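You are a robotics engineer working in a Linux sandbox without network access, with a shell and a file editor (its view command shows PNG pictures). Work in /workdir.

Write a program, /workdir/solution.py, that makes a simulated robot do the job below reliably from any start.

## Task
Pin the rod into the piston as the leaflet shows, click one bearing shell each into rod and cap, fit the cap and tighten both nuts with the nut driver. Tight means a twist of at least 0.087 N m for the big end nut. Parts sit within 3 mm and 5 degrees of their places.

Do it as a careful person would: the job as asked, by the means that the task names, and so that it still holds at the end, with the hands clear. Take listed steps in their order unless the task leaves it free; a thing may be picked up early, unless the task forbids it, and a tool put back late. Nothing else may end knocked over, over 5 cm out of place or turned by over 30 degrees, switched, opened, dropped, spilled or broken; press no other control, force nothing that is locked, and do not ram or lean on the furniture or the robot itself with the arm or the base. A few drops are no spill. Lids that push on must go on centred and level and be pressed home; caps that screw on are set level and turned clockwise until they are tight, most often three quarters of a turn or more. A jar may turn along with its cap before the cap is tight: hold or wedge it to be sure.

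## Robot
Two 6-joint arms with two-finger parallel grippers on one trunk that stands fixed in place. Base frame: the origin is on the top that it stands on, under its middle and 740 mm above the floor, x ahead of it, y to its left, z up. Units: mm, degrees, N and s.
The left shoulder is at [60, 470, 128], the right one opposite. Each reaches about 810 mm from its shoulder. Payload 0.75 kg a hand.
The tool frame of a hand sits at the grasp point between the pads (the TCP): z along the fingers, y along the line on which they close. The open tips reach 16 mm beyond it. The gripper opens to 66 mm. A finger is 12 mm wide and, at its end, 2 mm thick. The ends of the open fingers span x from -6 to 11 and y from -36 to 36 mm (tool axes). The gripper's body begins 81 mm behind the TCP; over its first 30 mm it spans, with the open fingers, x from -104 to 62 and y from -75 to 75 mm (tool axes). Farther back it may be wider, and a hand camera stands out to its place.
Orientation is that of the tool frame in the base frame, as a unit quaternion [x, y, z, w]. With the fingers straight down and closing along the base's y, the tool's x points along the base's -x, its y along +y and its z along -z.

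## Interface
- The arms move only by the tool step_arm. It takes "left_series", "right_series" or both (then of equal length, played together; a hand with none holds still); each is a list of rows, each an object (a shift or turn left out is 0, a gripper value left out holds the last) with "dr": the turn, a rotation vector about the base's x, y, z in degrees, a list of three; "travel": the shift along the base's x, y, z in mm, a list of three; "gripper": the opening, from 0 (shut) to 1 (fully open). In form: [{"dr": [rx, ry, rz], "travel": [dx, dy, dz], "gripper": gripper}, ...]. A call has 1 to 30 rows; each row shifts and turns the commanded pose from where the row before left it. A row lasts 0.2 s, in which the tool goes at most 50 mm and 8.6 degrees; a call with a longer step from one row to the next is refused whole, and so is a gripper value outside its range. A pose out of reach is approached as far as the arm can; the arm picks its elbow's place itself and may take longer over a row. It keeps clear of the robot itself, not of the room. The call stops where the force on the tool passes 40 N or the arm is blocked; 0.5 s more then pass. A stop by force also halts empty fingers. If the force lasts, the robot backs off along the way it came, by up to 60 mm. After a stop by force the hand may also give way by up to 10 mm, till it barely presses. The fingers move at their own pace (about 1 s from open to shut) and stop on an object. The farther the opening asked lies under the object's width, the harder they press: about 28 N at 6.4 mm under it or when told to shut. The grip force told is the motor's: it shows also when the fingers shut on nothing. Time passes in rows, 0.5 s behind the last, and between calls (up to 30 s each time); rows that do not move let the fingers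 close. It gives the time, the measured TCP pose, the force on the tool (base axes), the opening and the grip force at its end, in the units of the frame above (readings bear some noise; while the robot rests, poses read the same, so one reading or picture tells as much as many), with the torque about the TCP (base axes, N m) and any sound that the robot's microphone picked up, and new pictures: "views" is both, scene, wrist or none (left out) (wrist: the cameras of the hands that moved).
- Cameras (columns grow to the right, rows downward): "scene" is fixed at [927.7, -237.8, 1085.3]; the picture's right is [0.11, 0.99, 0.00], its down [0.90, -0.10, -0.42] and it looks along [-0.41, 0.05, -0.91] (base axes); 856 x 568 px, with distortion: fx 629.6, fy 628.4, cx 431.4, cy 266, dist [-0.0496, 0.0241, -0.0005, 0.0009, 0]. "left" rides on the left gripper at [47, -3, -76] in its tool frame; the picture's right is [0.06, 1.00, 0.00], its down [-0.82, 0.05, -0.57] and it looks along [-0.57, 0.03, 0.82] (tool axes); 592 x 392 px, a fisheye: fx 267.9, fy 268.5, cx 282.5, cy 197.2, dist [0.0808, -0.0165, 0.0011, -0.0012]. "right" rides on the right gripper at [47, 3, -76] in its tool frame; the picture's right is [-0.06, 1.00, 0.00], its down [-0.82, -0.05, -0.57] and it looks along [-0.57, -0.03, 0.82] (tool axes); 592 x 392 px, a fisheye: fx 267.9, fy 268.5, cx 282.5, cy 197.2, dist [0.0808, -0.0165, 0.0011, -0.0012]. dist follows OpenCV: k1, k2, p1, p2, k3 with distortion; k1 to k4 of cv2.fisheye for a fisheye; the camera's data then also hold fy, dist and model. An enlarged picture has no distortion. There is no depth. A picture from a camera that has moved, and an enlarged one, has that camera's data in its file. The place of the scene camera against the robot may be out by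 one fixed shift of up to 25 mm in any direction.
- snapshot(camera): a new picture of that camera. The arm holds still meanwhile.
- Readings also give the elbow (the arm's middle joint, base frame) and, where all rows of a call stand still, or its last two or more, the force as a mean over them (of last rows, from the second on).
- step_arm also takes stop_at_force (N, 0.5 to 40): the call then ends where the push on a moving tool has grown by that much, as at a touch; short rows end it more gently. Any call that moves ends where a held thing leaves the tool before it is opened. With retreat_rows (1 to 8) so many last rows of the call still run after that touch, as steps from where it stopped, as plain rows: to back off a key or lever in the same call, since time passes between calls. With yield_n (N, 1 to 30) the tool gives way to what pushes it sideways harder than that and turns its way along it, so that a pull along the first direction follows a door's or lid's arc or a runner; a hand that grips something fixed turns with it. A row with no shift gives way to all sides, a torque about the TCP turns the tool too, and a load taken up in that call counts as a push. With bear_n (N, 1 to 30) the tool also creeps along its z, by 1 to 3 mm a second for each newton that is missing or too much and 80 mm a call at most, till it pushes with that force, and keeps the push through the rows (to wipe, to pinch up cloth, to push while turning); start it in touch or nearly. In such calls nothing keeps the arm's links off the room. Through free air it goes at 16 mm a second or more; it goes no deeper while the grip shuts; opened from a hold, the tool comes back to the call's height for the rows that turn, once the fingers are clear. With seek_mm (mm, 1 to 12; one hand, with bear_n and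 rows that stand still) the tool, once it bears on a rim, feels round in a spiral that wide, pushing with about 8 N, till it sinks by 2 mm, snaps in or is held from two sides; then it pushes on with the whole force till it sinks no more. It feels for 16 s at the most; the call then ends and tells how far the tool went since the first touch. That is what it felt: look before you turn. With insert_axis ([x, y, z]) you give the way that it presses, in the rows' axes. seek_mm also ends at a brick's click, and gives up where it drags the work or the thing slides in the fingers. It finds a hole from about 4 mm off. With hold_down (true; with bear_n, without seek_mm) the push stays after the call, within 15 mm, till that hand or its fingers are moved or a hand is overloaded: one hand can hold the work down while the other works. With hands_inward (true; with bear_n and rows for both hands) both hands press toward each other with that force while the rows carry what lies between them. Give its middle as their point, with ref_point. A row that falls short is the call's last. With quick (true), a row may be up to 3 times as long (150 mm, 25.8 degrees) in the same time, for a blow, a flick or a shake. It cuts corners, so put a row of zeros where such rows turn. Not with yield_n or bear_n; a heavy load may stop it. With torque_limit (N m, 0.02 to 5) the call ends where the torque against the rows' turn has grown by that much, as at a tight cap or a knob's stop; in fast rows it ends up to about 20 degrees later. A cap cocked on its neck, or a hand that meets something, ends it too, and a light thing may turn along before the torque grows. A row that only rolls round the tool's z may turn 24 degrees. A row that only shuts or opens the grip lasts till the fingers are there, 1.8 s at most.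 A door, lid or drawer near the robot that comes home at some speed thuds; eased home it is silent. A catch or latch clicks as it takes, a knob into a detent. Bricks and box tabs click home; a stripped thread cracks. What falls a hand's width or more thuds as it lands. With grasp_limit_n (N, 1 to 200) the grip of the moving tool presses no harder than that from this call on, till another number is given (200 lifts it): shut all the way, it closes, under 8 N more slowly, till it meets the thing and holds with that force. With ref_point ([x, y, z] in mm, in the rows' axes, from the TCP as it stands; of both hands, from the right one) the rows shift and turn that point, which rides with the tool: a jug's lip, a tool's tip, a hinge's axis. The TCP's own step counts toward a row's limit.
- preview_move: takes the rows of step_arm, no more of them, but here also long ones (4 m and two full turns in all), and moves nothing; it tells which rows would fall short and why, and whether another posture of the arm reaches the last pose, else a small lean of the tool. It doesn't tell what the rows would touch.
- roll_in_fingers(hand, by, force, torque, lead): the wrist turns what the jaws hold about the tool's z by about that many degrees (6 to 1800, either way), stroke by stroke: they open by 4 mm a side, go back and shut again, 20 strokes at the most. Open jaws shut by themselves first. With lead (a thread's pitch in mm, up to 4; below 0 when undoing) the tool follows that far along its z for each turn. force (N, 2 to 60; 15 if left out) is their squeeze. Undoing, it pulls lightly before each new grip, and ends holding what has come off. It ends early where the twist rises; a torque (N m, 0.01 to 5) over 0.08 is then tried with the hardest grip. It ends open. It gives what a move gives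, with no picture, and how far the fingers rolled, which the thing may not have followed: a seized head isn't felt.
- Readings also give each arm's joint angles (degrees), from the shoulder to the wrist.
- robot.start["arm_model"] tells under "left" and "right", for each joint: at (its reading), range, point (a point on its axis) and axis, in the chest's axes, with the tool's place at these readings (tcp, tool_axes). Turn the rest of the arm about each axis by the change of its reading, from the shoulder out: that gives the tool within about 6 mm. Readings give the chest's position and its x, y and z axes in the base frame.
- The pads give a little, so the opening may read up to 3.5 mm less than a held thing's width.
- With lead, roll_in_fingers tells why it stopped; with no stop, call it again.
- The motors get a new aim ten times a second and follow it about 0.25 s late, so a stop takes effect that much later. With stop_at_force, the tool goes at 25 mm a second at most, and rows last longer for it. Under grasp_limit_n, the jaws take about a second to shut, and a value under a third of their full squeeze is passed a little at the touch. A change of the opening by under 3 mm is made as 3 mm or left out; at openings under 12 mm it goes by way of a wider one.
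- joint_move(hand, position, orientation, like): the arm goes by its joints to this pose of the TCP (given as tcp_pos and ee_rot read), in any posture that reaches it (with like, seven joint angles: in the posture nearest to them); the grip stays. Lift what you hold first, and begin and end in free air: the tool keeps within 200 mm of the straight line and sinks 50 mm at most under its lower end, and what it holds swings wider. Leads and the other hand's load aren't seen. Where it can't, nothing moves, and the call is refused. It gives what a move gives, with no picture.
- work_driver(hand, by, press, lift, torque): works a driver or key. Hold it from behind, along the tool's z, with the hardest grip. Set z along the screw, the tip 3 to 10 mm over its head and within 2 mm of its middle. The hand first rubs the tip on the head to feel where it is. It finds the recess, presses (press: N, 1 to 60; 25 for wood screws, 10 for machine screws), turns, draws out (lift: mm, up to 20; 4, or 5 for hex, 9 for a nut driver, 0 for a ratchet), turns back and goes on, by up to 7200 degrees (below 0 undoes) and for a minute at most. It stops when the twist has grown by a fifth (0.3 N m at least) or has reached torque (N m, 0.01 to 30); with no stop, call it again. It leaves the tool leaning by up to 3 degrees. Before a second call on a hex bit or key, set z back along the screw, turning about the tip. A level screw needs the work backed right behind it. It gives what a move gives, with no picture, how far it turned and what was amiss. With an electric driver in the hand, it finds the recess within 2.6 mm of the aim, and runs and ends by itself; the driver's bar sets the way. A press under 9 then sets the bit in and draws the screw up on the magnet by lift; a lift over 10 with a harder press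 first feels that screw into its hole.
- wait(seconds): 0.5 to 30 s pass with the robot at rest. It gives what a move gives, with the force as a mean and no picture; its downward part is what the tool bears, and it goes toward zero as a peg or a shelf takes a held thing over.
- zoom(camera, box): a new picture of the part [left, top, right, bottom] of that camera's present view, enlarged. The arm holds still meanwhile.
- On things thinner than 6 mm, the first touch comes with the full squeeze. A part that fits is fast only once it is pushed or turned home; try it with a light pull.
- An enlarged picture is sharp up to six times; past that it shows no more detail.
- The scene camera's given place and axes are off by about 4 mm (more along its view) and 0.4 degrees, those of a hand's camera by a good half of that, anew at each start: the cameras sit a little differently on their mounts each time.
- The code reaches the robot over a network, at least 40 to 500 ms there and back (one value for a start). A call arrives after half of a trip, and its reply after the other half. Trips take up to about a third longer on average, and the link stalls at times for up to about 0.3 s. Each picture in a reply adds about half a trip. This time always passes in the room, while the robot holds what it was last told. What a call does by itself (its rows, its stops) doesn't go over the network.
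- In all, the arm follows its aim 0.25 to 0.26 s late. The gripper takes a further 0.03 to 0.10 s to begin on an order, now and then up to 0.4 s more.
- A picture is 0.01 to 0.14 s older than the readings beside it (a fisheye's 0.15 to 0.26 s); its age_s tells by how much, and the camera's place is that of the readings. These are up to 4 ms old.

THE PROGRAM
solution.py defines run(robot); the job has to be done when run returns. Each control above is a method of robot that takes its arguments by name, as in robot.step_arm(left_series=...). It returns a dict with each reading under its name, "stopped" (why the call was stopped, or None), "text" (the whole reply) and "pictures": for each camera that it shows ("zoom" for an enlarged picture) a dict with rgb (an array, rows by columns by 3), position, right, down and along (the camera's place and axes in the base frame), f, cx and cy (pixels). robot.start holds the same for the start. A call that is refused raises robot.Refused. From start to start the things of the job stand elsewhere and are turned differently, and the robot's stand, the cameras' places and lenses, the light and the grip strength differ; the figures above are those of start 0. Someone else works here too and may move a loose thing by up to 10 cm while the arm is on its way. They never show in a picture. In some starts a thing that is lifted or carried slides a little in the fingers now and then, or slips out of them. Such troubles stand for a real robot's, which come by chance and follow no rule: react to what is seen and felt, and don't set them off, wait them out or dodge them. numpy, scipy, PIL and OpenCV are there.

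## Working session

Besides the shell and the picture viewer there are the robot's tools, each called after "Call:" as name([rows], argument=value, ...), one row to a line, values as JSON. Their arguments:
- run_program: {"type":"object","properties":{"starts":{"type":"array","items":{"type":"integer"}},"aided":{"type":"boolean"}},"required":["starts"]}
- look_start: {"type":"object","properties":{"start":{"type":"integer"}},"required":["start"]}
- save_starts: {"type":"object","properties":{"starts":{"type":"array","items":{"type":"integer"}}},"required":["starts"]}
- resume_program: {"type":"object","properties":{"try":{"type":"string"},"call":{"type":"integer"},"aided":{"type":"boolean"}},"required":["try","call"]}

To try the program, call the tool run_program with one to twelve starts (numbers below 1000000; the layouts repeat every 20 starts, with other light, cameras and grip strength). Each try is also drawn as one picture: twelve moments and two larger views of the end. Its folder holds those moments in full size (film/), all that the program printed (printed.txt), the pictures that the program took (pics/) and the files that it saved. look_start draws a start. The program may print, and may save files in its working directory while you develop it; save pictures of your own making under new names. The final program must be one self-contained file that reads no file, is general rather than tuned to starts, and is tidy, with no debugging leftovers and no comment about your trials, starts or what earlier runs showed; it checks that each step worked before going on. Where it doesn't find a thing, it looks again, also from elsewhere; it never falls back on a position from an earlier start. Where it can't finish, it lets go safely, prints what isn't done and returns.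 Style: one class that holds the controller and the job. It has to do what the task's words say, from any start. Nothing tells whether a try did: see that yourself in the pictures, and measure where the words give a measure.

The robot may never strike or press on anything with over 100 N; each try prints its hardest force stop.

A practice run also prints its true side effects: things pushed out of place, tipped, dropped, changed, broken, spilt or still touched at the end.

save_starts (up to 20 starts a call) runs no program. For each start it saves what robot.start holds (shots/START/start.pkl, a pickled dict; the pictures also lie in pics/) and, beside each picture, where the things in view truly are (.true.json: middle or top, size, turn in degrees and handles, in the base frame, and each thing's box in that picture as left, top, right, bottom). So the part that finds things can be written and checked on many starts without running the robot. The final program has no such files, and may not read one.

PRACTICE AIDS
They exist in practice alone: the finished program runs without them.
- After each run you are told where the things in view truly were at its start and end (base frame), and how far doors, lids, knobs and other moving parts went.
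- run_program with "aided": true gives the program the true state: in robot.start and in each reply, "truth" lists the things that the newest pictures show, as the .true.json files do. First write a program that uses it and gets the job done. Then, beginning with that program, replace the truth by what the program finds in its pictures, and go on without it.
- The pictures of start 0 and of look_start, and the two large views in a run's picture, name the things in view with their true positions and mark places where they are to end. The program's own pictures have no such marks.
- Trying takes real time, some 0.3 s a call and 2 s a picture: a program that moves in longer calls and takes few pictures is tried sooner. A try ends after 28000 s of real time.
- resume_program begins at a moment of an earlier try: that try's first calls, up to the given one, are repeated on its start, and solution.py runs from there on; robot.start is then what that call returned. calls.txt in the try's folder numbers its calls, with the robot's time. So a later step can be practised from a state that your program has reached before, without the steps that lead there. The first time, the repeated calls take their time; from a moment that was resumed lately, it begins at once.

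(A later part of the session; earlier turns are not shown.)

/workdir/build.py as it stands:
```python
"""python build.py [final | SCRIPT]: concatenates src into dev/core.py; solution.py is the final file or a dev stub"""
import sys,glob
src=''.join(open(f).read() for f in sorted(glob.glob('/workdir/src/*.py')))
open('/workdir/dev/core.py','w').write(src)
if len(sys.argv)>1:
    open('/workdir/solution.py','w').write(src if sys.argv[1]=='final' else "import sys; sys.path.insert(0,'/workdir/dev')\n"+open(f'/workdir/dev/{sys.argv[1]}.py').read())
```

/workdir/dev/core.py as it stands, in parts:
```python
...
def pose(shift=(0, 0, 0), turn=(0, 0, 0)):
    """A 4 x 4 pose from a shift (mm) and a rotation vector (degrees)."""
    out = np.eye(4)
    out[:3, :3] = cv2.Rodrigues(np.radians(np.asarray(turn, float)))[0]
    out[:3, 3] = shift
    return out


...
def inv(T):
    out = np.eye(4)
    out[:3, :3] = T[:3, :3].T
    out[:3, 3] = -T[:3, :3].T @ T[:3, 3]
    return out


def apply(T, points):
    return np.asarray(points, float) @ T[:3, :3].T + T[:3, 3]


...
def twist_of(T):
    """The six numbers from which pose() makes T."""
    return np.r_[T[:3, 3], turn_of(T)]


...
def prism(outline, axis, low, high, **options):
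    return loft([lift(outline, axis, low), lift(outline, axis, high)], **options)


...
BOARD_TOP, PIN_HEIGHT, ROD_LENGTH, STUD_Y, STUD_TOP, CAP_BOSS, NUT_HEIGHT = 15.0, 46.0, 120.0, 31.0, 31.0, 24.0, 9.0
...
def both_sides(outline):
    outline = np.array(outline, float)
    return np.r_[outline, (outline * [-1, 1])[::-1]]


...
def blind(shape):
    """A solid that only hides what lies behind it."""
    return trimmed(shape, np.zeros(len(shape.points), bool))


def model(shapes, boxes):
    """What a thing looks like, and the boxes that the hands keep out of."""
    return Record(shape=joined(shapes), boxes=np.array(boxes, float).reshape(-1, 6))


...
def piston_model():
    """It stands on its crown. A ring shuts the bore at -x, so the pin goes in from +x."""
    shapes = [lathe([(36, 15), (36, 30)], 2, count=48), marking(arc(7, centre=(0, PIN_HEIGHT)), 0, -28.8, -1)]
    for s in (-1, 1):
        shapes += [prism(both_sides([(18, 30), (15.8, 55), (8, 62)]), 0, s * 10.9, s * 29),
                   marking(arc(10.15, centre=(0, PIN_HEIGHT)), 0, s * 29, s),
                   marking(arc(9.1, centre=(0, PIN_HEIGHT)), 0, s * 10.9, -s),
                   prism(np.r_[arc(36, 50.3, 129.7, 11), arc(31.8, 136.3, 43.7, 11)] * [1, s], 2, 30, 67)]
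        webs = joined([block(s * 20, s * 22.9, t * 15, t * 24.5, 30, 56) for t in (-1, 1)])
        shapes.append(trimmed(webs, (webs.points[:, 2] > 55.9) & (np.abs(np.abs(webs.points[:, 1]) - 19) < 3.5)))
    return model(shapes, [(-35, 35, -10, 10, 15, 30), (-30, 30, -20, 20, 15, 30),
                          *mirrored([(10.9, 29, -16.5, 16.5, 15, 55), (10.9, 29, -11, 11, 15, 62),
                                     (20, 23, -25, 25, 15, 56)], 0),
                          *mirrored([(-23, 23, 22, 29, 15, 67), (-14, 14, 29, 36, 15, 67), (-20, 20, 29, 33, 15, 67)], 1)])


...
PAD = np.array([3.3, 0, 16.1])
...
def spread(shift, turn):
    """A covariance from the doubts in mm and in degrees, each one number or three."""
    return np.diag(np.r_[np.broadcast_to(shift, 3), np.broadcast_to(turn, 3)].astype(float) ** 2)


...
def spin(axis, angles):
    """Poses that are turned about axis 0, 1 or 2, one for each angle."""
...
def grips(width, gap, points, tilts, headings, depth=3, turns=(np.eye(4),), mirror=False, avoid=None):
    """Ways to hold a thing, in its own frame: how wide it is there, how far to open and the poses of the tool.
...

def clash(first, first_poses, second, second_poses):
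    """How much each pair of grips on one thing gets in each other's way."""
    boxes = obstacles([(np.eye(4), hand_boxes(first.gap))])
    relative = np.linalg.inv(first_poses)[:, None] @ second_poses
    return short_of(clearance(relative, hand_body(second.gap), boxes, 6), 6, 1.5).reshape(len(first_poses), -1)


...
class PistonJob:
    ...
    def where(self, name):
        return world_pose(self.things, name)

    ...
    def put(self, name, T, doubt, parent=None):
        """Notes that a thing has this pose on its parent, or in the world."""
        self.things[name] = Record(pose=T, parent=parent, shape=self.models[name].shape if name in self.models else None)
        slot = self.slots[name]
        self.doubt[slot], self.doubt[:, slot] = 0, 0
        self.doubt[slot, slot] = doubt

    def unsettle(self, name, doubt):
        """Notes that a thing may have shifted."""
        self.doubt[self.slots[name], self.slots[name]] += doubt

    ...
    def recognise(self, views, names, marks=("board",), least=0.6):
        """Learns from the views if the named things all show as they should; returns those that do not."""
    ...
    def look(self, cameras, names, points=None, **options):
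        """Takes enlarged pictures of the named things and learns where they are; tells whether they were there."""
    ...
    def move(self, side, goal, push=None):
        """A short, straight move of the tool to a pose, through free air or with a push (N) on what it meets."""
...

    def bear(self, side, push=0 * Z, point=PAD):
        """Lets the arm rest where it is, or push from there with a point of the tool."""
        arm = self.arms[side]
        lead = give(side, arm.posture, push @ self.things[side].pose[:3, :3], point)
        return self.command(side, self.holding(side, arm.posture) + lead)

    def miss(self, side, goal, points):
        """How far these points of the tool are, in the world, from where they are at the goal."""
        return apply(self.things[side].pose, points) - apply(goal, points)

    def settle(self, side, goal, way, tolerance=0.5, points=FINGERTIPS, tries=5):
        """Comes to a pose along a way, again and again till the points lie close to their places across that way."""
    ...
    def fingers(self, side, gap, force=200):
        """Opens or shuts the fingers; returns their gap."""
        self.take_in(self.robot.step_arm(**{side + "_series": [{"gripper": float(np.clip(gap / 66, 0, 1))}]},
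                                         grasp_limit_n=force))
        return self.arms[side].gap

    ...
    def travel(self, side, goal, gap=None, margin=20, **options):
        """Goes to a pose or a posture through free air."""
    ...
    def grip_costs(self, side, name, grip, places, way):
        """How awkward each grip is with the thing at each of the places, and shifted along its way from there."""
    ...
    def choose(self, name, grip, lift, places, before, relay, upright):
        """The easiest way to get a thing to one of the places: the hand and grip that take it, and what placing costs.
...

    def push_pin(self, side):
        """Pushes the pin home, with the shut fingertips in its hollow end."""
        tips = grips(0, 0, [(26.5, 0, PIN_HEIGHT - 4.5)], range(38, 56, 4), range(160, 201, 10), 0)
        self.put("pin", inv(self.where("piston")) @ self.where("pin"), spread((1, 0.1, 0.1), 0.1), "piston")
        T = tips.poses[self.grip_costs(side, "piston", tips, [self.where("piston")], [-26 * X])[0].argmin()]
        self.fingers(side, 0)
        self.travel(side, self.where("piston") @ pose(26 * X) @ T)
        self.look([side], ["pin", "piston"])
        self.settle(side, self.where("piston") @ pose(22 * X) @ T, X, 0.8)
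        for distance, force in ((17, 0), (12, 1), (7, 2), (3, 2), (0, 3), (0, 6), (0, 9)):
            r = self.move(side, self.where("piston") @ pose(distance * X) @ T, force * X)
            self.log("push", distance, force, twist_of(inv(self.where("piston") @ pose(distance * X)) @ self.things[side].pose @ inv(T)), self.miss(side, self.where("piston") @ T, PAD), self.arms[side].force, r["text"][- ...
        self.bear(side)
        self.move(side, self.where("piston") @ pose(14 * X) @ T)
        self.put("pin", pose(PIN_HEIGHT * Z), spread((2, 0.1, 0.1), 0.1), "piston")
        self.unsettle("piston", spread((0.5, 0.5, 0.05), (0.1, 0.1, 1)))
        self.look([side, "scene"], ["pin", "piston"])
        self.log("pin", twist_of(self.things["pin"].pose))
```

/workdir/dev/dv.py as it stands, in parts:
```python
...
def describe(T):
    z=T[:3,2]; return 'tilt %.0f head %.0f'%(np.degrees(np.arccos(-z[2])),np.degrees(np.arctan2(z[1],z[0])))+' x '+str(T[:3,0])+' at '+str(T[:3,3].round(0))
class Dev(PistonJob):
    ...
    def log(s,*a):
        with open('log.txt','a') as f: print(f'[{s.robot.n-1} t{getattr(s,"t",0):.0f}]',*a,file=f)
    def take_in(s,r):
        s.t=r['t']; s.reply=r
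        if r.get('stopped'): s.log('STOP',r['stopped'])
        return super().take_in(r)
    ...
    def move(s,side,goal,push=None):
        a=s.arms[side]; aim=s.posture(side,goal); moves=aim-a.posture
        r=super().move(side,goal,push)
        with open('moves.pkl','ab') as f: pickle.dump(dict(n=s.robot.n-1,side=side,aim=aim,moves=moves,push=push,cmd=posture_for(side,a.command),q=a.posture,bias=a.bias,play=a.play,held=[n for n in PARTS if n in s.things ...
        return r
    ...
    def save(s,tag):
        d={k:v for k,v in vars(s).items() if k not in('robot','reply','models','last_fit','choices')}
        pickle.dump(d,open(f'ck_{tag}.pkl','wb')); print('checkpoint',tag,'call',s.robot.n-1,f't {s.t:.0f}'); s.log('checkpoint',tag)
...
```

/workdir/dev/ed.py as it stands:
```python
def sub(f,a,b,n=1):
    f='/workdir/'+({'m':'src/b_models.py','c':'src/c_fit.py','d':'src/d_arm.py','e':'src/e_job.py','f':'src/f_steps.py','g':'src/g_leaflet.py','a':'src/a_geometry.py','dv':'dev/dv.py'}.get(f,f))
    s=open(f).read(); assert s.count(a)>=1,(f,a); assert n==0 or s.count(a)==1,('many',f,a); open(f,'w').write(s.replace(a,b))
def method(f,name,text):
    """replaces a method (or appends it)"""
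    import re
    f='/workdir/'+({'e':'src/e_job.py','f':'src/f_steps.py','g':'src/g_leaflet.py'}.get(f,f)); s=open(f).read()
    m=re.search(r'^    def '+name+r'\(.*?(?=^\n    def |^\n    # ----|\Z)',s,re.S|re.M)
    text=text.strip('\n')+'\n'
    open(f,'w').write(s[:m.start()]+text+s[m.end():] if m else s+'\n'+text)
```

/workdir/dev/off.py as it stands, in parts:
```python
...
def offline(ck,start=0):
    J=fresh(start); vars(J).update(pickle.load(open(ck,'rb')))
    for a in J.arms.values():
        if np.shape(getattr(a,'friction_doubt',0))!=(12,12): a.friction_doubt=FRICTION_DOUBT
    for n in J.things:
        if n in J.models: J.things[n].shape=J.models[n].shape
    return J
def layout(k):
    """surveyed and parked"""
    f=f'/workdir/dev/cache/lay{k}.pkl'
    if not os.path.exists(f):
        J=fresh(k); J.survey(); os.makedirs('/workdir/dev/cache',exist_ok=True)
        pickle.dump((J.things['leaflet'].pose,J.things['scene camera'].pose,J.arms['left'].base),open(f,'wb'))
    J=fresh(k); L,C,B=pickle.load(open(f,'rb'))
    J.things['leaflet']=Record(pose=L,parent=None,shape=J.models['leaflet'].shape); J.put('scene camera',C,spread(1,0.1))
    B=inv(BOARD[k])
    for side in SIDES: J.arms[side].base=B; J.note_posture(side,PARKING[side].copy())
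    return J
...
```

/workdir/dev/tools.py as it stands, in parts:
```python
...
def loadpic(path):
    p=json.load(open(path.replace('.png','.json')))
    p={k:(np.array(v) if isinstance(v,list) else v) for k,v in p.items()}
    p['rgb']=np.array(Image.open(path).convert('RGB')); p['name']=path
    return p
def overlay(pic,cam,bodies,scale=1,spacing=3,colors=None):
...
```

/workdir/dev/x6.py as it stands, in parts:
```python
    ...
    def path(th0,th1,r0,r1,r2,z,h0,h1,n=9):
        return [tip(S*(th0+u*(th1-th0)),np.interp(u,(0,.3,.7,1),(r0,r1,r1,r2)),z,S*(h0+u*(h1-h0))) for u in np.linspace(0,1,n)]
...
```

View /workdir/pics/m.png

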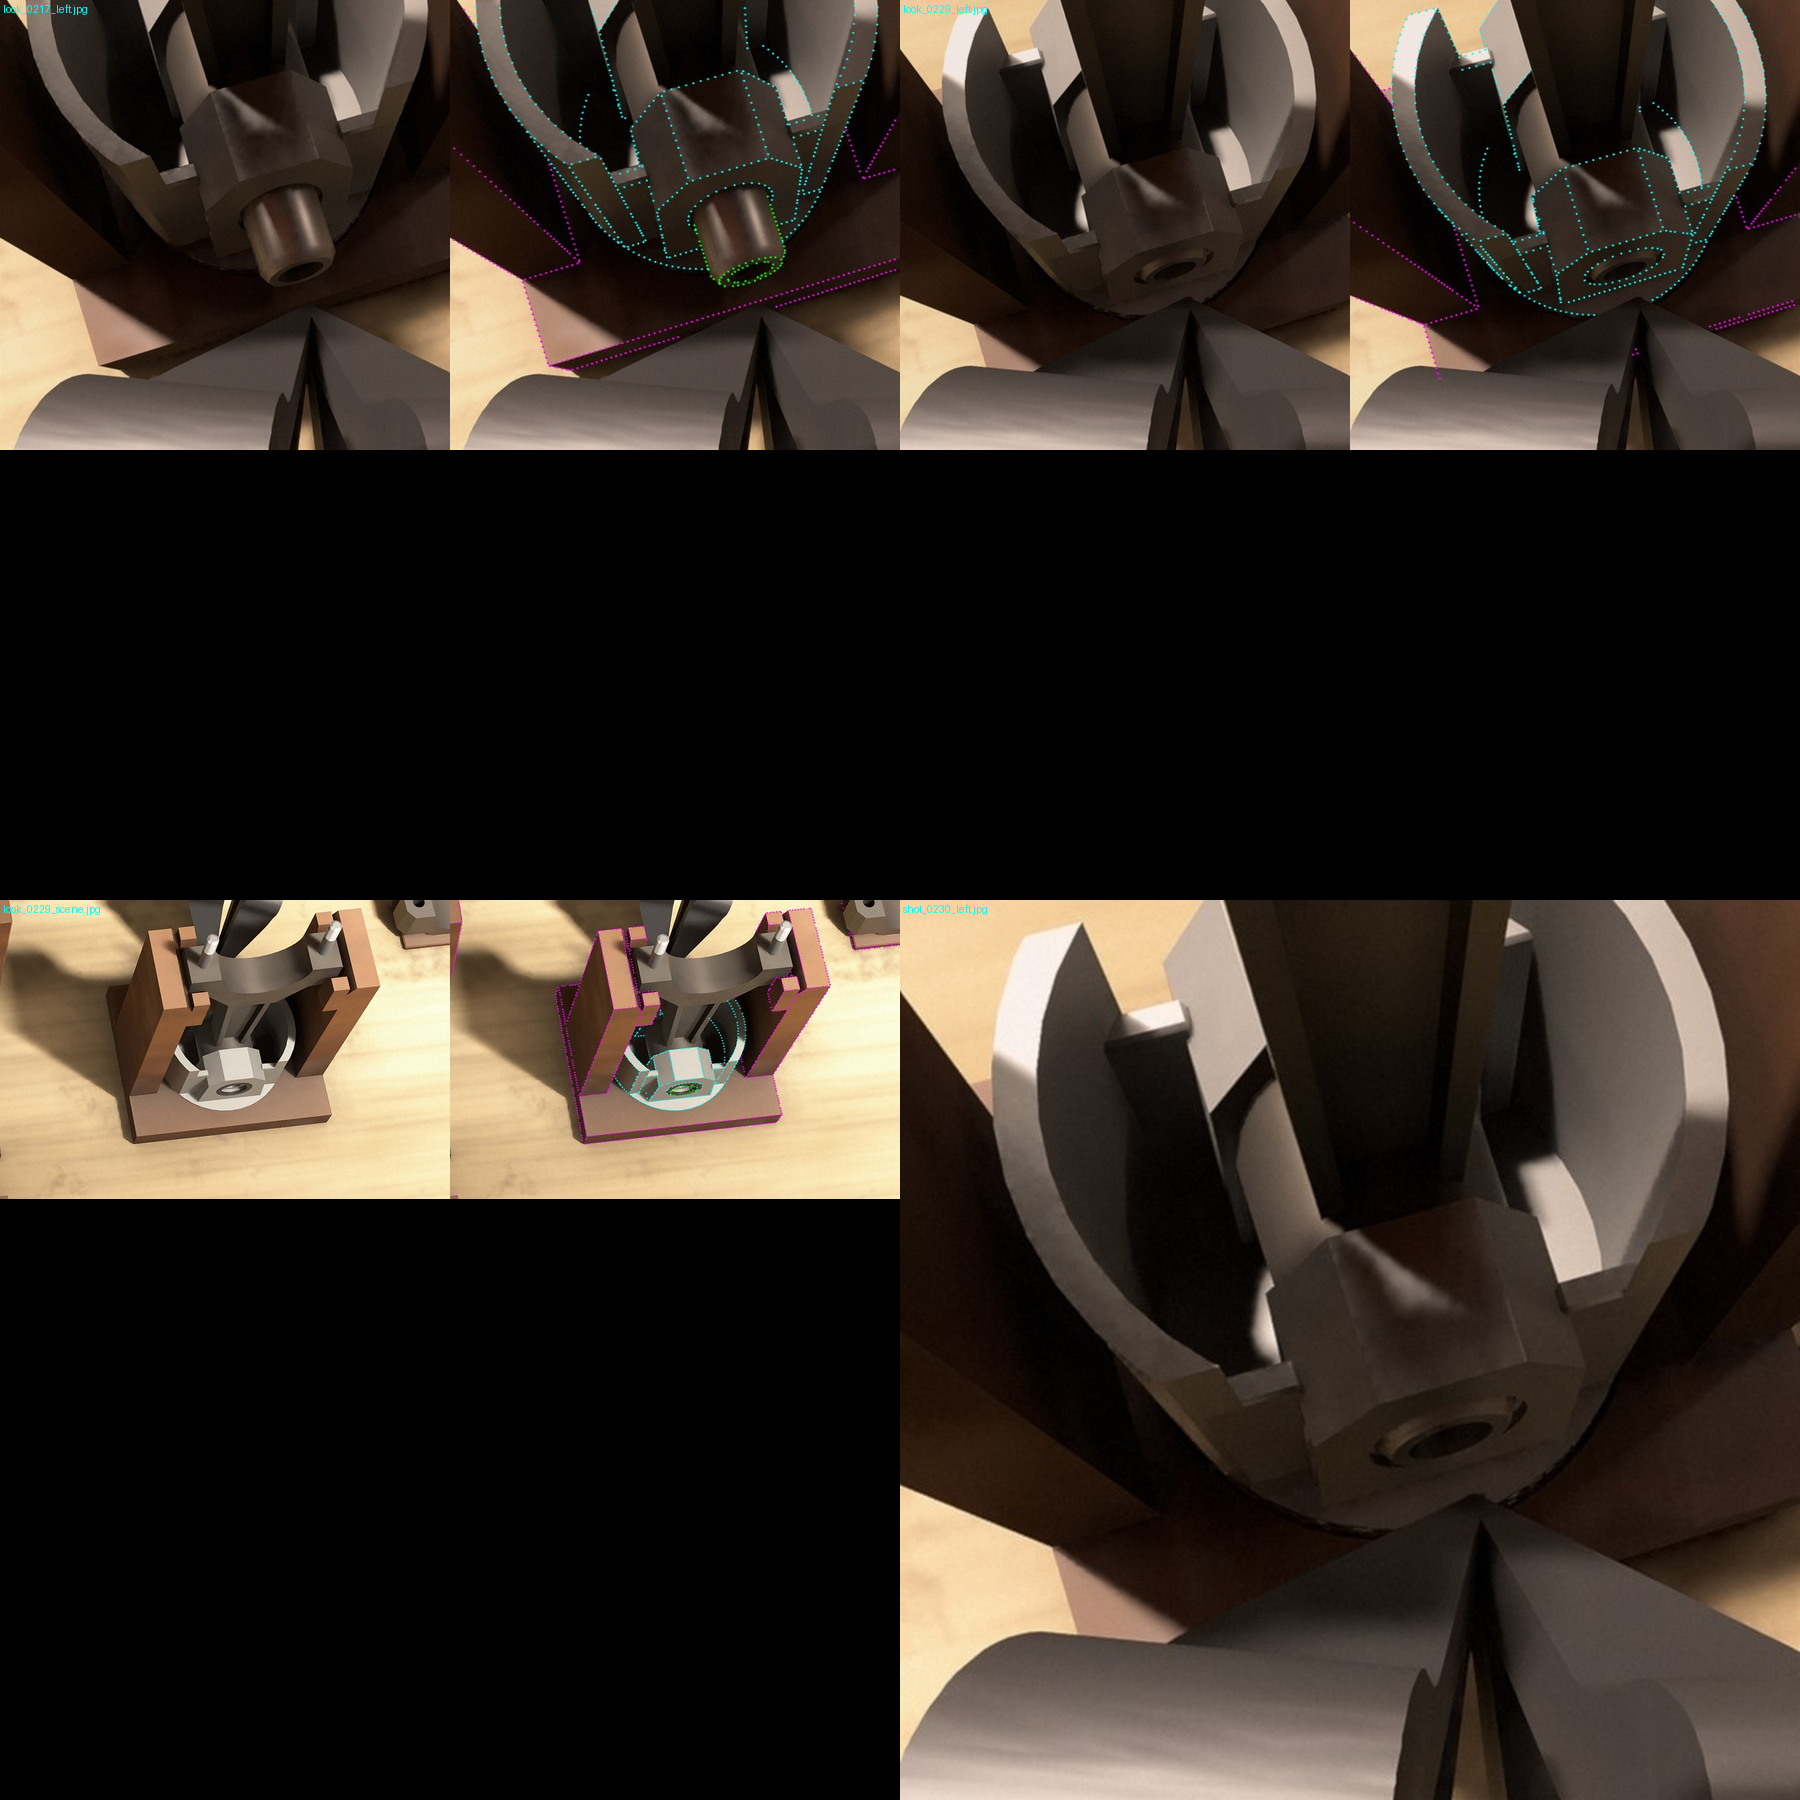

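```bash
cd /workdir; cat dev/tools.py dev/rec.py; ls runs/043_start0/pics
```

```text
import json, glob, pickle, numpy as np, cv2
from PIL import Image
from core import *
def loadpic(path):
    p=json.load(open(path.replace('.png','.json')))
    p={k:(np.array(v) if isinstance(v,list) else v) for k,v in p.items()}
    p['rgb']=np.array(Image.open(path).convert('RGB')); p['name']=path
    return p
def overlay(pic,cam,bodies,scale=1,spacing=3,colors=None):
    im=pic['rgb'].copy()
    if scale!=1: im=cv2.resize(im,None,fx=scale,fy=scale,interpolation=cv2.INTER_CUBIC)
    vis=visible_edges(pic,cam,bodies,spacing)
    cols=[(0,255,0),(0,255,255),(255,0,255),(60,60,255),(255,255,0),(255,0,0)]
    for k,((s,T),ix) in enumerate(zip(bodies,vis)):
        if not len(ix): continue
        px=project(pic,apply(inv(cam)@T,s.points[ix]))
        for u in (px+0.5)*scale-0.5:
            cv2.circle(im,(int(round(u[0]*16)),int(round(u[1]*16))),12,cols[k%6] if colors is None else colors[k],-1,cv2.LINE_AA,4)
    return im
def tile(ims,out,cols=2,w=None):
    if w: ims=[cv2.resize(i,(w,int(i.shape[0]*w/i.shape[1])),interpolation=cv2.INTER_AREA) for i in ims]
    W=max(i.shape[1] for i in ims);H=max(i.shape[0] for i in ims);rows=(len(ims)+cols-1)//cols
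    M=np.zeros((H*rows,W*cols,3),np.uint8)
    for j,i in enumerate(ims): M[(j//cols)*H:(j//cols)*H+i.shape[0],(j%cols)*W:(j%cols)*W+i.shape[1]]=i
    Image.fromarray(M).save(out)
BOARD={s:pose((555,30,0)) for s in range(20)}
BOARD.update({5:pose((505,-20,0)),15:pose((505,-20,0)),9:pose((555,-20,0)),10:pose((555,-70,0)),11:pose((505,-70,0)),16:pose((371.2,-10.9,0),(0,0,45))})
from rec import load
def toolpose(r,h):
    T=np.eye(4); T[:3,:3]=Rotation.from_quat(r[h+'_ee_rot']).as_matrix(); T[:3,3]=r[h+'_tcp_pos']; return T
def runpics(d):
    """[(picture, call name, kwargs, last reply with readings)] in order"""
    files=sorted(glob.glob(d+'/pics/*.png')); out=[]; last=None; used={}
    for n,name,kw,r,dt in load(d):
        if 'left_tcp_pos' in r: last=r
        for c in r['pictures']:
            fs=[f for f in files if f.endswith('_'+c+'.png')]; i=used.get(c,0); used[c]=i+1
            p=loadpic(fs[i]); p['cam']=kw.get('camera',c); p['call']=n; out.append((p,name,kw,last))
    return out
import pickle, time
class Rec:
    """dev only: records calls and replies"""
    def __init__(s, robot):
        s.r=robot; s.start=robot.start; s.Refused=robot.Refused; s.f=open('calls.pkl','wb'); s.n=0
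        s.put('start',{},robot.start,0)
    def put(s,name,kw,r,dt):
        q=dict(r); q['pictures']={c:{k:v for k,v in p.items() if k!='rgb'} for c,p in r.get('pictures',{}).items()}
        pickle.dump((s.n,name,kw,q,dt),s.f); s.f.flush(); s.n+=1
    def __getattr__(s,name):
        def f(**kw):
            t=time.time()
            r=getattr(s.r,name)(**kw); s.put(name,kw,r,time.time()-t); return r
        return f
def load(d):
    out=[]
    with open(d+'/calls.pkl','rb') as f:
        while True:
            try: out.append(pickle.load(f))
            except EOFError: return out
251_zoom.json
251_zoom.png
257_zoom.json
257_zoom.png
269_zoom.json
269_zoom.png
270_zoom.json
270_zoom.png
271_zoom.json
271_zoom.png
```

```bash
cd /workdir/dev; python - <<'E'
from ed import *
sub('m','''    """It stands on its crown. A ring shuts the bore at -x, so the pin goes in from +x."""''','''    """It stands on its crown. A ring shuts the bore at -x, so the pin goes in at +x."""''')
sub('m','''        shapes += [prism(both_sides([(18, 30), (15.8, 55), (8, 62)]), 0, s * 10.9, s * 29),
''','''        boss = both_sides([(18, 30), (15.8, 55), (8, 62)])
        shapes += [see_through(prism(boss, 0, s * 10.9, s * 29)), blind(prism(boss, 0, s * 10.9, s * 27)),
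''')
sub('m','''def model(shapes, boxes):''','''def see_through(shape):
    """The edges of a solid, which hide nothing."""
    return Record(**dict(vars(shape), triangles=shape.triangles[:0], facing=shape.facing[:0]))


def model(shapes, boxes):''')
E
cd ..; python build.py; cat > /tmp/d7.py <<'E'
import sys; sys.path.insert(0,'/workdir/dev')
from off import *
J=offline('/workdir/runs/043_start0/ck_pinned.pkl')
p=loadpic('/workdir/runs/043_start0/pics/271_zoom.png'); v=Record(picture=p,carrier='left camera',mount=np.eye(4))
J.unsettle('piston',spread(0.5,0.5))
J.recognise([v],['piston'])
for x in (0,1,2,3):
    J.put('pin',pose((x,0,46)),spread((1.5,0.1,0.1),0.1),'piston'); print(J.recognise([v],['pin','piston']),twist_of(J.things['pin'].pose))
th=J.things; im=overlay(p,J.where('left camera'),[(th['pin'].shape,J.where('pin')),(th['piston'].shape,J.where('piston'))],4,6)
im=np.concatenate([cv2.resize(p['rgb'],None,fx=4,fy=4,interpolation=cv2.INTER_CUBIC)[1150:1700,1150:1850],im[1150:1700,1150:1850]],1)
Image.fromarray((255*(im/255.)**0.6).astype(np.uint8)).save('/workdir/pics/m.png')
E
python /tmp/d7.py
```

```text
look left ok piston:0.79/442 board:0.85/154 0.1s
      left [-0.38 -0.22 -1.07  0.1   0.06  0.04]
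look left FAIL pin:0.35/21 piston:0.79/445 board:0.85/156 0.3s
['pin'] [ 0.  0. 46.  0.  0.  0.]
look left ok pin:0.79/49 piston:0.79/443 board:0.86/159 0.1s
      pin [ 1.01 -0.01 -0.01  0.    0.01 -0.01]
[] [ 2.01 -0.01 45.99  0.    0.01 -0.01]
look left ok pin:0.81/54 piston:0.80/445 board:0.87/161 0.1s
[] [ 1.99 -0.01 45.99  0.    0.01 -0.  ]
look left ok pin:0.84/56 piston:0.80/447 board:0.88/162 0.3s
      pin [-1.   -0.01 -0.01  0.    0.01 -0.  ]
[] [ 2.   -0.01 45.99  0.    0.01 -0.  ]
```

View /workdir/pics/m.png

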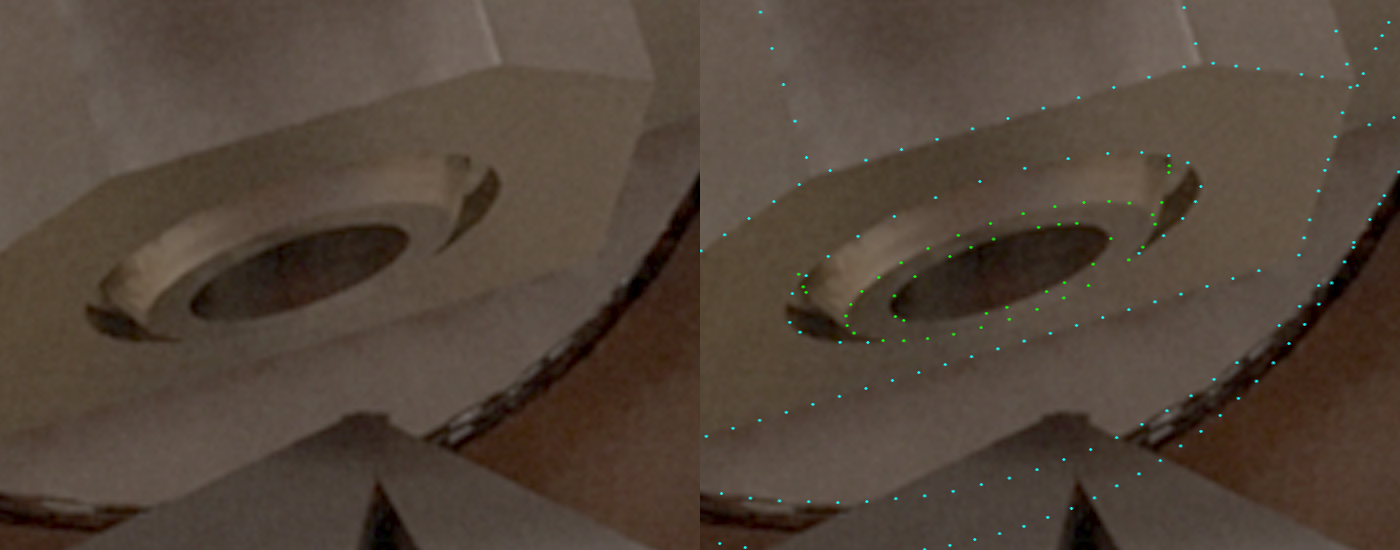

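```bash
cd /workdir; cd dev; python - <<'E'
from ed import *
sub('e','''def clash(first''','''def pokes(point, way, tilts, headings):
    """Ways to press on a point of a thing with the shut fingertips, whose foremost corner then lies there."""
    out = grips(0, 0, [(0, 0, 0)], tilts, headings, -0.7)
    corners = out.poses[:, :3, 0] * 4.9
    out.poses[:, :3, 3] += point - corners * np.sign(corners @ way)[:, None]
    return out


def clash(first''')
sub('e','''    def bear(self''','''    def shove(self, side, goal, way, force, most, step=2.5):
        """Pushes on along a way to a pose, harder while that sticks; returns how far the tool stayed behind."""
        def behind():
            return (goal - self.things[side].pose)[:3, 3] @ way

        while behind() > 0.8 and force <= most:
            rest = max(behind() - step, 0)
            self.move(side, pose(-rest * way) @ goal, force * way)
            force = max(force + np.clip(0.7 * (behind() - rest), -1, 2), 0)
        return behind()

    def bear(self''')
method('g','push_pin','''
    def push_pin(self, side):
        """Pushes the pin home with the shut fingertips."""
        tips = pokes((27, 0, PIN_HEIGHT - 1), -X, range(34, 56, 4), range(160, 201, 10))
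        self.put("pin", inv(self.where("piston")) @ self.where("pin"), spread((1, 0.1, 0.1), 0.1), "piston")
        T = tips.poses[self.grip_costs(side, "piston", tips, [self.where("piston")], [-24 * X])[0].argmin()]
        self.fingers(side, 0)
        self.travel(side, self.where("piston") @ pose(24 * X) @ T)
        self.look([side], ["pin", "piston"])
        out = self.things["pin"].pose[0, 3]
        self.settle(side, self.where("piston") @ pose((out + 2) * X) @ T, X, 0.8)
        self.shove(side, self.where("piston") @ T, X, 3, 11)
        self.bear(side)
        self.move(side, self.where("piston") @ pose(14 * X) @ T)
        self.put("pin", pose((1, 0, PIN_HEIGHT)), spread((2, 0.1, 0.1), 0.1), "piston")
        self.unsettle("piston", spread((0.5, 0.5, 0.05), (0.1, 0.1, 1)))
        self.look([side], ["pin", "piston"])
        self.log("pin", twist_of(self.things["pin"].pose))
''')
sub('dv','''        with open('moves.pkl','ab')''','''        if push is not None and np.any(push): s.log('   push',push,'miss',s.miss(side,goal,PAD),'at',apply(s.things[side].pose,PAD),'F',a.force)
        with open('moves.pkl','ab')''')
sub('dv','''        if r.get('stopped'):''','''        for l in r.get('text','').split('\\n'):
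            if any(w in l for w in ('sound','click','thud','crack','heard')): s.log('SOUND',l)
        if r.get('stopped'):''')
E
cd ..; python build.py x3
```

```text
(no output)
```

Call:
resume_program(try="042_start0", call=211)

```text
start 0: the program ran to its end; ended at 356 s after 22 calls; force stops 0; side effects: none; picture: runs/044_start0/film.png
truly, at the start (base frame, mm): forged piston rod middle [485.0, -130.0, 100.0], turned 90.0 degrees; wrist pin middle [615.0, -120.0, 35.0], turned 90.0 degrees; big end cap middle [485.0, 190.0, 34.0], turned 90.0 degrees; bearing shell middle [615.0, -240.0, 35.0], turned 90.0 degrees; bearing shell middle [515.0, -240.0, 35.0], turned 90.0 degrees; big end nut middle [395.0, 108.0, 20.0], turned 117.0 degrees; big end nut middle [457.0, 264.0, 20.0], turned -54.0 degrees; mailer leaflet middle [233.0, -860.0, 173.0], turned 90.0 degrees; piston leaflet middle [243.0, -34.0, 133.0], turned 90.0 degrees; stubby nut driver middle [575.0, 310.0, 64.0], turned 90.0 degrees; piston parts board middle [535.0, 30.0, 81.0], turned 90.0 degrees; slipper piston middle [555.0, 30.0, 41.0], turned 90.0 degrees; cylinder head leaflet middle [27.0, -860.0, 173.0], turned 90.0 degrees
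truly, at the end (base frame, mm): forged piston rod middle [556.0, 29.0, 113.0], turned 90.0 degrees; wrist pin middle [556.0, 30.0, 46.0], turned 90.0 degrees; big end cap middle [485.0, 190.0, 34.0], turned 90.0 degrees; bearing shell middle [615.0, -241.0, 35.0], turned 90.0 degrees; bearing shell middle [515.0, -241.0, 35.0], turned 90.0 degrees; big end nut middle [457.0, 264.0, 20.0], turned -54.0 degrees; piston parts board middle [535.0, 30.0, 81.0], turned 90.0 degrees; slipper piston middle [556.0, 30.0, 41.0], turned -90.0 degrees; piston leaflet middle [243.0, -34.0, 133.0], turned 90.0 degrees; stubby nut driver middle [575.0, 310.0, 64.0], turned 90.0 degrees
checkpoint pinned call 233 t 354
```

```bash
cd /workdir; cut -c1-220 runs/044_start0/log.txt
```

```text
[213 t332] fingers left 25 -> 24.8 force 0.1
[215 t335] fingers left 0 -> 0.0 force 21.2
[216 t337] travel left tilt 38 head -20 x [ 0.74 -0.27  0.61] at [-66.   7.  52.] 0.1s
[217 t337] look left ok piston:0.74/361 board:0.86/230 pin:0.94/88 0.5s
[218 t339] settle left 0.72 in 1
[219 t340]    push [3. 0. 0.] miss [-1.38 -1.04 -0.38] at [-47.44   0.01  42.31] F [-9.5  9.9  0.8]
[220 t342]    push [3.94 0.   0.  ] miss [-1.94 -2.15  0.64] at [-46.84  -1.1   43.32] F [-10.7   7.9   1.8]
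[221 t343]    push [5.28 0.   0.  ] miss [-2.28 -2.7   0.43] at [-46.61  -1.64  43.11] F [-8.5  6.3  1.8]
[222 t344]    push [6.88 0.   0.  ] miss [6.84 6.24 1.18] at [-37.27   7.29  43.87] F [-7.8  7.   0.4]
[223 t345]    push [5.88 0.   0.  ] miss [3.21 2.9  0.66] at [-31.67   3.96  43.34] F [-10.5   8.2  -0.4]
[224 t346]    push [4.88 0.   0.  ] miss [-1.65 -1.01 -0.3 ] at [-31.61   0.05  42.39] F [-12.1  10.3   0.7]
[225 t347]    push [6.01 0.   0.  ] miss [-1.71 -1.9   0.15] at [-31.67  -0.84  42.84] F [-12.7   9.4   0.2]
[226 t348]    push [7.18 0.   0.  ] miss [-1.68 -1.33  0.06] at [-31.64  -0.28  42.74] F [  4.2 -13.   -2.9]
[227 t349]    push [8.35 0.   0.  ] miss [-1.73 -1.23 -0.  ] at [-31.69  -0.17  42.68] F [  2.5 -12.3  -2.6]
[228 t351]    push [9.55 0.   0.  ] miss [-1.48 -1.07 -0.1 ] at [-31.44  -0.01  42.58] F [-14.7   9.    1.4]
[229 t352]    push [10.57  0.    0.  ] miss [-1.45 -0.87  0.14] at [-31.42   0.18  42.82] F [-15.4  10.2   0.9]
[232 t354] look left ok piston:0.78/438 board:0.88/168 pin:0.84/52 0.1s
[232 t354]       pin [-0.82 -0.02 -0.    0.    0.01 -0.  ]
[232 t354] pin [ 0.18 -0.02 46.    0.    0.01 -0.  ]
[233 t354] checkpoint pinned
```

```bash
cd /workdir; cd dev; cat >> off.py <<'E'
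def stage(J,n):
    """things as after step n"""
    J.things['piston'].pose=spin(2,180)
    if n>=2: J.things['rod'].pose=pose(166*Z)
    if n>=3: J.put('pin',pose(46*Z),spread(1,1),'piston')
    if n>=4: J.put('shell 1',np.eye(4),spread(1,1),'rod')
    if n>=5: J.put('shell 2',np.eye(4),spread(1,1),'cap')
    if n>=6: J.things['cap'].pose=pose(166*Z)@spin(0,180)
    return J
E
cat > /tmp/d8.py <<'E'
import sys; sys.path.insert(0,'/workdir/dev')
from off import *
rim = grips(20.8, 30, [(0, -21.1, 0.2)], range(20,76,5), [90], 3, turns=spin(2,[0,180]))
for k in (0,1,3,5,9,10,11,13,16):
    J=stage(layout(k),3); J.log=lambda *a:print(k,*a)
    for name,host in (('shell 1','rod'),('shell 2','rod'),('shell 2','cap')):
        P=J.where(host)@pose(6*Z)@spin(2,[0,180])
        c,pl=J.choose(name,rim,[25*Z],P,[35*Z],rim,None)
        side=c.side if c.way=='direct' else OTHER[c.side]
        i,j=np.unravel_index(pl[side].argmin(),pl[side].shape); print('       ',host,side,describe(P[i]@rim.poses[j]),round(pl[side].min(),1))
E
python /tmp/d8.py
```

```text
0 choose shell 1 [('ld', 22962.5), ('lp', 22968.2), ('rd', 6.2), ('rp', 5.7)] tilt 35 head 90 x [-0.    0.82  0.57] at [  60. -301.   56.] 0.3s
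        rod left tilt 70 head -90 x [ 0.   -0.34  0.94] at [  0.  35. 174.] 0.1
0 choose shell 2 [('ld', 22962.5), ('lp', 22968.2), ('rd', 4.8), ('rp', 5.1)] tilt 75 head 90 x [-0.   -0.26 -0.97] at [ -40. -303.   53.] 0.2s
        rod right tilt 70 head 90 x [-0.    0.34  0.94] at [ -0. -35. 174.] 0.8
0 choose shell 2 [('ld', 22962.4), ('lp', 45929.8), ('rd', 22962.4), ('rp', 5.0)] tilt 20 head 90 x [-0.    0.94  0.34] at [ -40. -299.   58.] 0.2s
        cap left tilt 20 head -90 x [-0.   -0.94  0.34] at [-70. 189.  65.] 0.0
1 choose shell 1 [('ld', 22962.5), ('lp', 22968.2), ('rd', 6.2), ('rp', 5.7)] tilt 35 head 90 x [-0.    0.82  0.57] at [  60. -301.   56.] 0.2s
        rod left tilt 70 head -90 x [ 0.   -0.34  0.94] at [  0.  35. 174.] 0.1
1 choose shell 2 [('ld', 22962.5), ('lp', 22968.2), ('rd', 4.8), ('rp', 5.1)] tilt 75 head 90 x [-0.   -0.26 -0.97] at [ -40. -303.   53.] 0.2s
        rod right tilt 70 head 90 x [-0.    0.34  0.94] at [ -0. -35. 174.] 0.8
1 choose shell 2 [('ld', 22962.4), ('lp', 45929.8), ('rd', 22962.4), ('rp', 5.0)] tilt 20 head 90 x [-0.    0.94  0.34] at [ -40. -299.   58.] 0.2s
        cap left tilt 20 head -90 x [-0.   -0.94  0.34] at [-70. 189.  65.] 0.0
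3 choose shell 1 [('ld', 22962.5), ('lp', 22968.2), ('rd', 6.2), ('rp', 5.7)] tilt 35 head 90 x [-0.    0.82  0.57] at [  60. -301.   56.] 0.2s
        rod left tilt 70 head -90 x [ 0.   -0.34  0.94] at [  0.  35. 174.] 0.1
3 choose shell 2 [('ld', 22962.5), ('lp', 22968.2), ('rd', 4.8), ('rp', 5.1)] tilt 75 head 90 x [-0.   -0.26 -0.97] at [ -40. -303.   53.] 0.2s
        rod right tilt 70 head 90 x [-0.    0.34  0.94] at [ -0. -35. 174.] 0.8
3 choose shell 2 [('ld', 22962.4), ('lp', 45929.8), ('rd', 22962.4), ('rp', 5.0)] tilt 20 head 90 x [-0.    0.94  0.34] at [ -40. -299.   58.] 0.2s
        cap left tilt 20 head -90 x [-0.   -0.94  0.34] at [-70. 189.  65.] 0.0
5 choose shell 1 [('ld', 22962.4), ('lp', 22967.4), ('rd', 0.1), ('rp', 5.0)] tilt 50 head 90 x [-0.    0.64  0.77] at [  60. -303.   53.] 0.2s
        rod right tilt 60 head 90 x [-0.    0.5   0.87] at [ -0. -34. 176.] 0.0
5 choose shell 2 [('ld', 22962.4), ('lp', 22967.4), ('rd', 0.0), ('rp', 5.0)] tilt 50 head 90 x [-0.    0.64  0.77] at [ -40. -303.   53.] 0.2s
        rod right tilt 60 head 90 x [-0.    0.5   0.87] at [ -0. -34. 176.] 0.0
5 choose shell 2 [('ld', 22962.4), ('lp', 23249.0), ('rd', 282.5), ('rp', 5.0)] tilt 20 head 90 x [-0.    0.94  0.34] at [ -40. -299.   58.] 0.2s
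        cap left tilt 20 head -90 x [-0.   -0.94  0.34] at [-70. 189.  65.] 0.0
9 choose shell 1 [('ld', 22962.9), ('lp', 22967.6), ('rd', 4.7), ('rp', 6.0)] tilt 60 head 90 x [-0.   -0.5  -0.87] at [  60. -301.   56.] 0.2s
        rod right tilt 70 head 90 x [-0.    0.34  0.94] at [ -0. -35. 174.] 0.2
9 choose shell 2 [('ld', 22962.9), ('lp', 22967.6), ('rd', 3.9), ('rp', 5.6)] tilt 60 head 90 x [-0.   -0.5  -0.87] at [ -40. -301.   56.] 0.2s
        rod right tilt 70 head 90 x [-0.    0.34  0.94] at [ -0. -35. 174.] 0.2
9 choose shell 2 [('ld', 22962.4), ('lp', 23353.5), ('rd', 389.3), ('rp', 5.0)] tilt 20 head 90 x [-0.    0.94  0.34] at [ -40. -299.   58.] 0.2s
        cap left tilt 20 head -90 x [-0.   -0.94  0.34] at [-70. 189.  65.] 0.0
10 choose shell 1 [('ld', 24095.2), ('lp', 22967.4), ('rd', 1.1), ('rp', 1138.2)] tilt 50 head 90 x [-0.    0.64  0.77] at [  60. -303.   53.] 0.2s
        rod right tilt 65 head 90 x [-0.    0.42  0.91] at [ -0. -34. 175.] 0.0
10 choose shell 2 [('ld', 24095.2), ('lp', 22967.4), ('rd', 0.4), ('rp', 1137.8)] tilt 50 head 90 x [-0.    0.64  0.77] at [ -40. -303.   53.] 0.2s
        rod right tilt 65 head 90 x [-0.    0.42  0.91] at [ -0. -34. 175.] 0.0
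10 choose shell 2 [('ld', 22962.4), ('lp', 23276.6), ('rd', 310.7), ('rp', 5.0)] tilt 20 head 90 x [-0.    0.94  0.34] at [ -40. -299.   58.] 0.3s
        cap left tilt 30 head -90 x [-0.   -0.87  0.5 ] at [-70. 191.  64.] 0.0
11 choose shell 1 [('ld', 22962.6), ('lp', 22967.4), ('rd', 0.0), ('rp', 5.2)] tilt 45 head 90 x [-0.    0.71  0.71] at [  60. -303.   54.] 0.2s
        rod right tilt 50 head 90 x [-0.    0.64  0.77] at [ -0. -33. 178.] 0.0
11 choose shell 2 [('ld', 22962.6), ('lp', 22967.4), ('rd', 0.0), ('rp', 5.2)] tilt 50 head 90 x [-0.    0.64  0.77] at [ -40. -303.   53.] 0.2s
        rod right tilt 50 head 90 x [-0.    0.64  0.77] at [ -0. -33. 178.] 0.0
11 choose shell 2 [('ld', 22962.4), ('lp', 23012.7), ('rd', 45.8), ('rp', 5.0)] tilt 20 head 90 x [-0.    0.94  0.34] at [ -40. -299.   58.] 0.2s
        cap left tilt 20 head -90 x [-0.   -0.94  0.34] at [-70. 189.  65.] 0.0
13 choose shell 1 [('ld', 22962.5), ('lp', 22968.2), ('rd', 6.2), ('rp', 5.7)] tilt 35 head 90 x [-0.    0.82  0.57] at [  60. -301.   56.] 0.2s
        rod left tilt 70 head -90 x [ 0.   -0.34  0.94] at [  0.  35. 174.] 0.1
13 choose shell 2 [('ld', 22962.5), ('lp', 22968.2), ('rd', 4.8), ('rp', 5.1)] tilt 75 head 90 x [-0.   -0.26 -0.97] at [ -40. -303.   53.] 0.2s
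        rod right tilt 70 head 90 x [-0.    0.34  0.94] at [ -0. -35. 174.] 0.8
13 choose shell 2 [('ld', 22962.4), ('lp', 45929.8), ('rd', 22962.4), ('rp', 5.0)] tilt 20 head 90 x [-0.    0.94  0.34] at [ -40. -299.   58.] 0.2s
        cap left tilt 20 head -90 x [-0.   -0.94  0.34] at [-70. 189.  65.] 0.0
16 choose shell 1 [('ld', 22962.7), ('lp', 22987.6), ('rd', 22982.6), ('rp', 22967.7)] tilt 45 head -90 x [-0.   -0.71  0.71] at [  60. -237.   54.] 0.2s
        rod left tilt 20 head -90 x [ 0.    0.94 -0.34] at [  0.  22. 186.] 0.3
16 choose shell 2 [('ld', 22962.7), ('lp', 22987.6), ('rd', 355.9), ('rp', 43.3)] tilt 20 head 90 x [-0.   -0.94 -0.34] at [ -40. -292.   60.] 0.3s
        rod left tilt 20 head -90 x [ 0.    0.94 -0.34] at [  0.  22. 186.] 0.3
16 choose shell 2 [('ld', 22962.4), ('lp', 22967.6), ('rd', 38.3), ('rp', 68.0)] tilt 20 head 90 x [-0.   -0.94 -0.34] at [ -40. -292.   60.] 0.3s
        cap right tilt 20 head 90 x [-0.   -0.94 -0.34] at [-70. 138.  68.] 0.3
```

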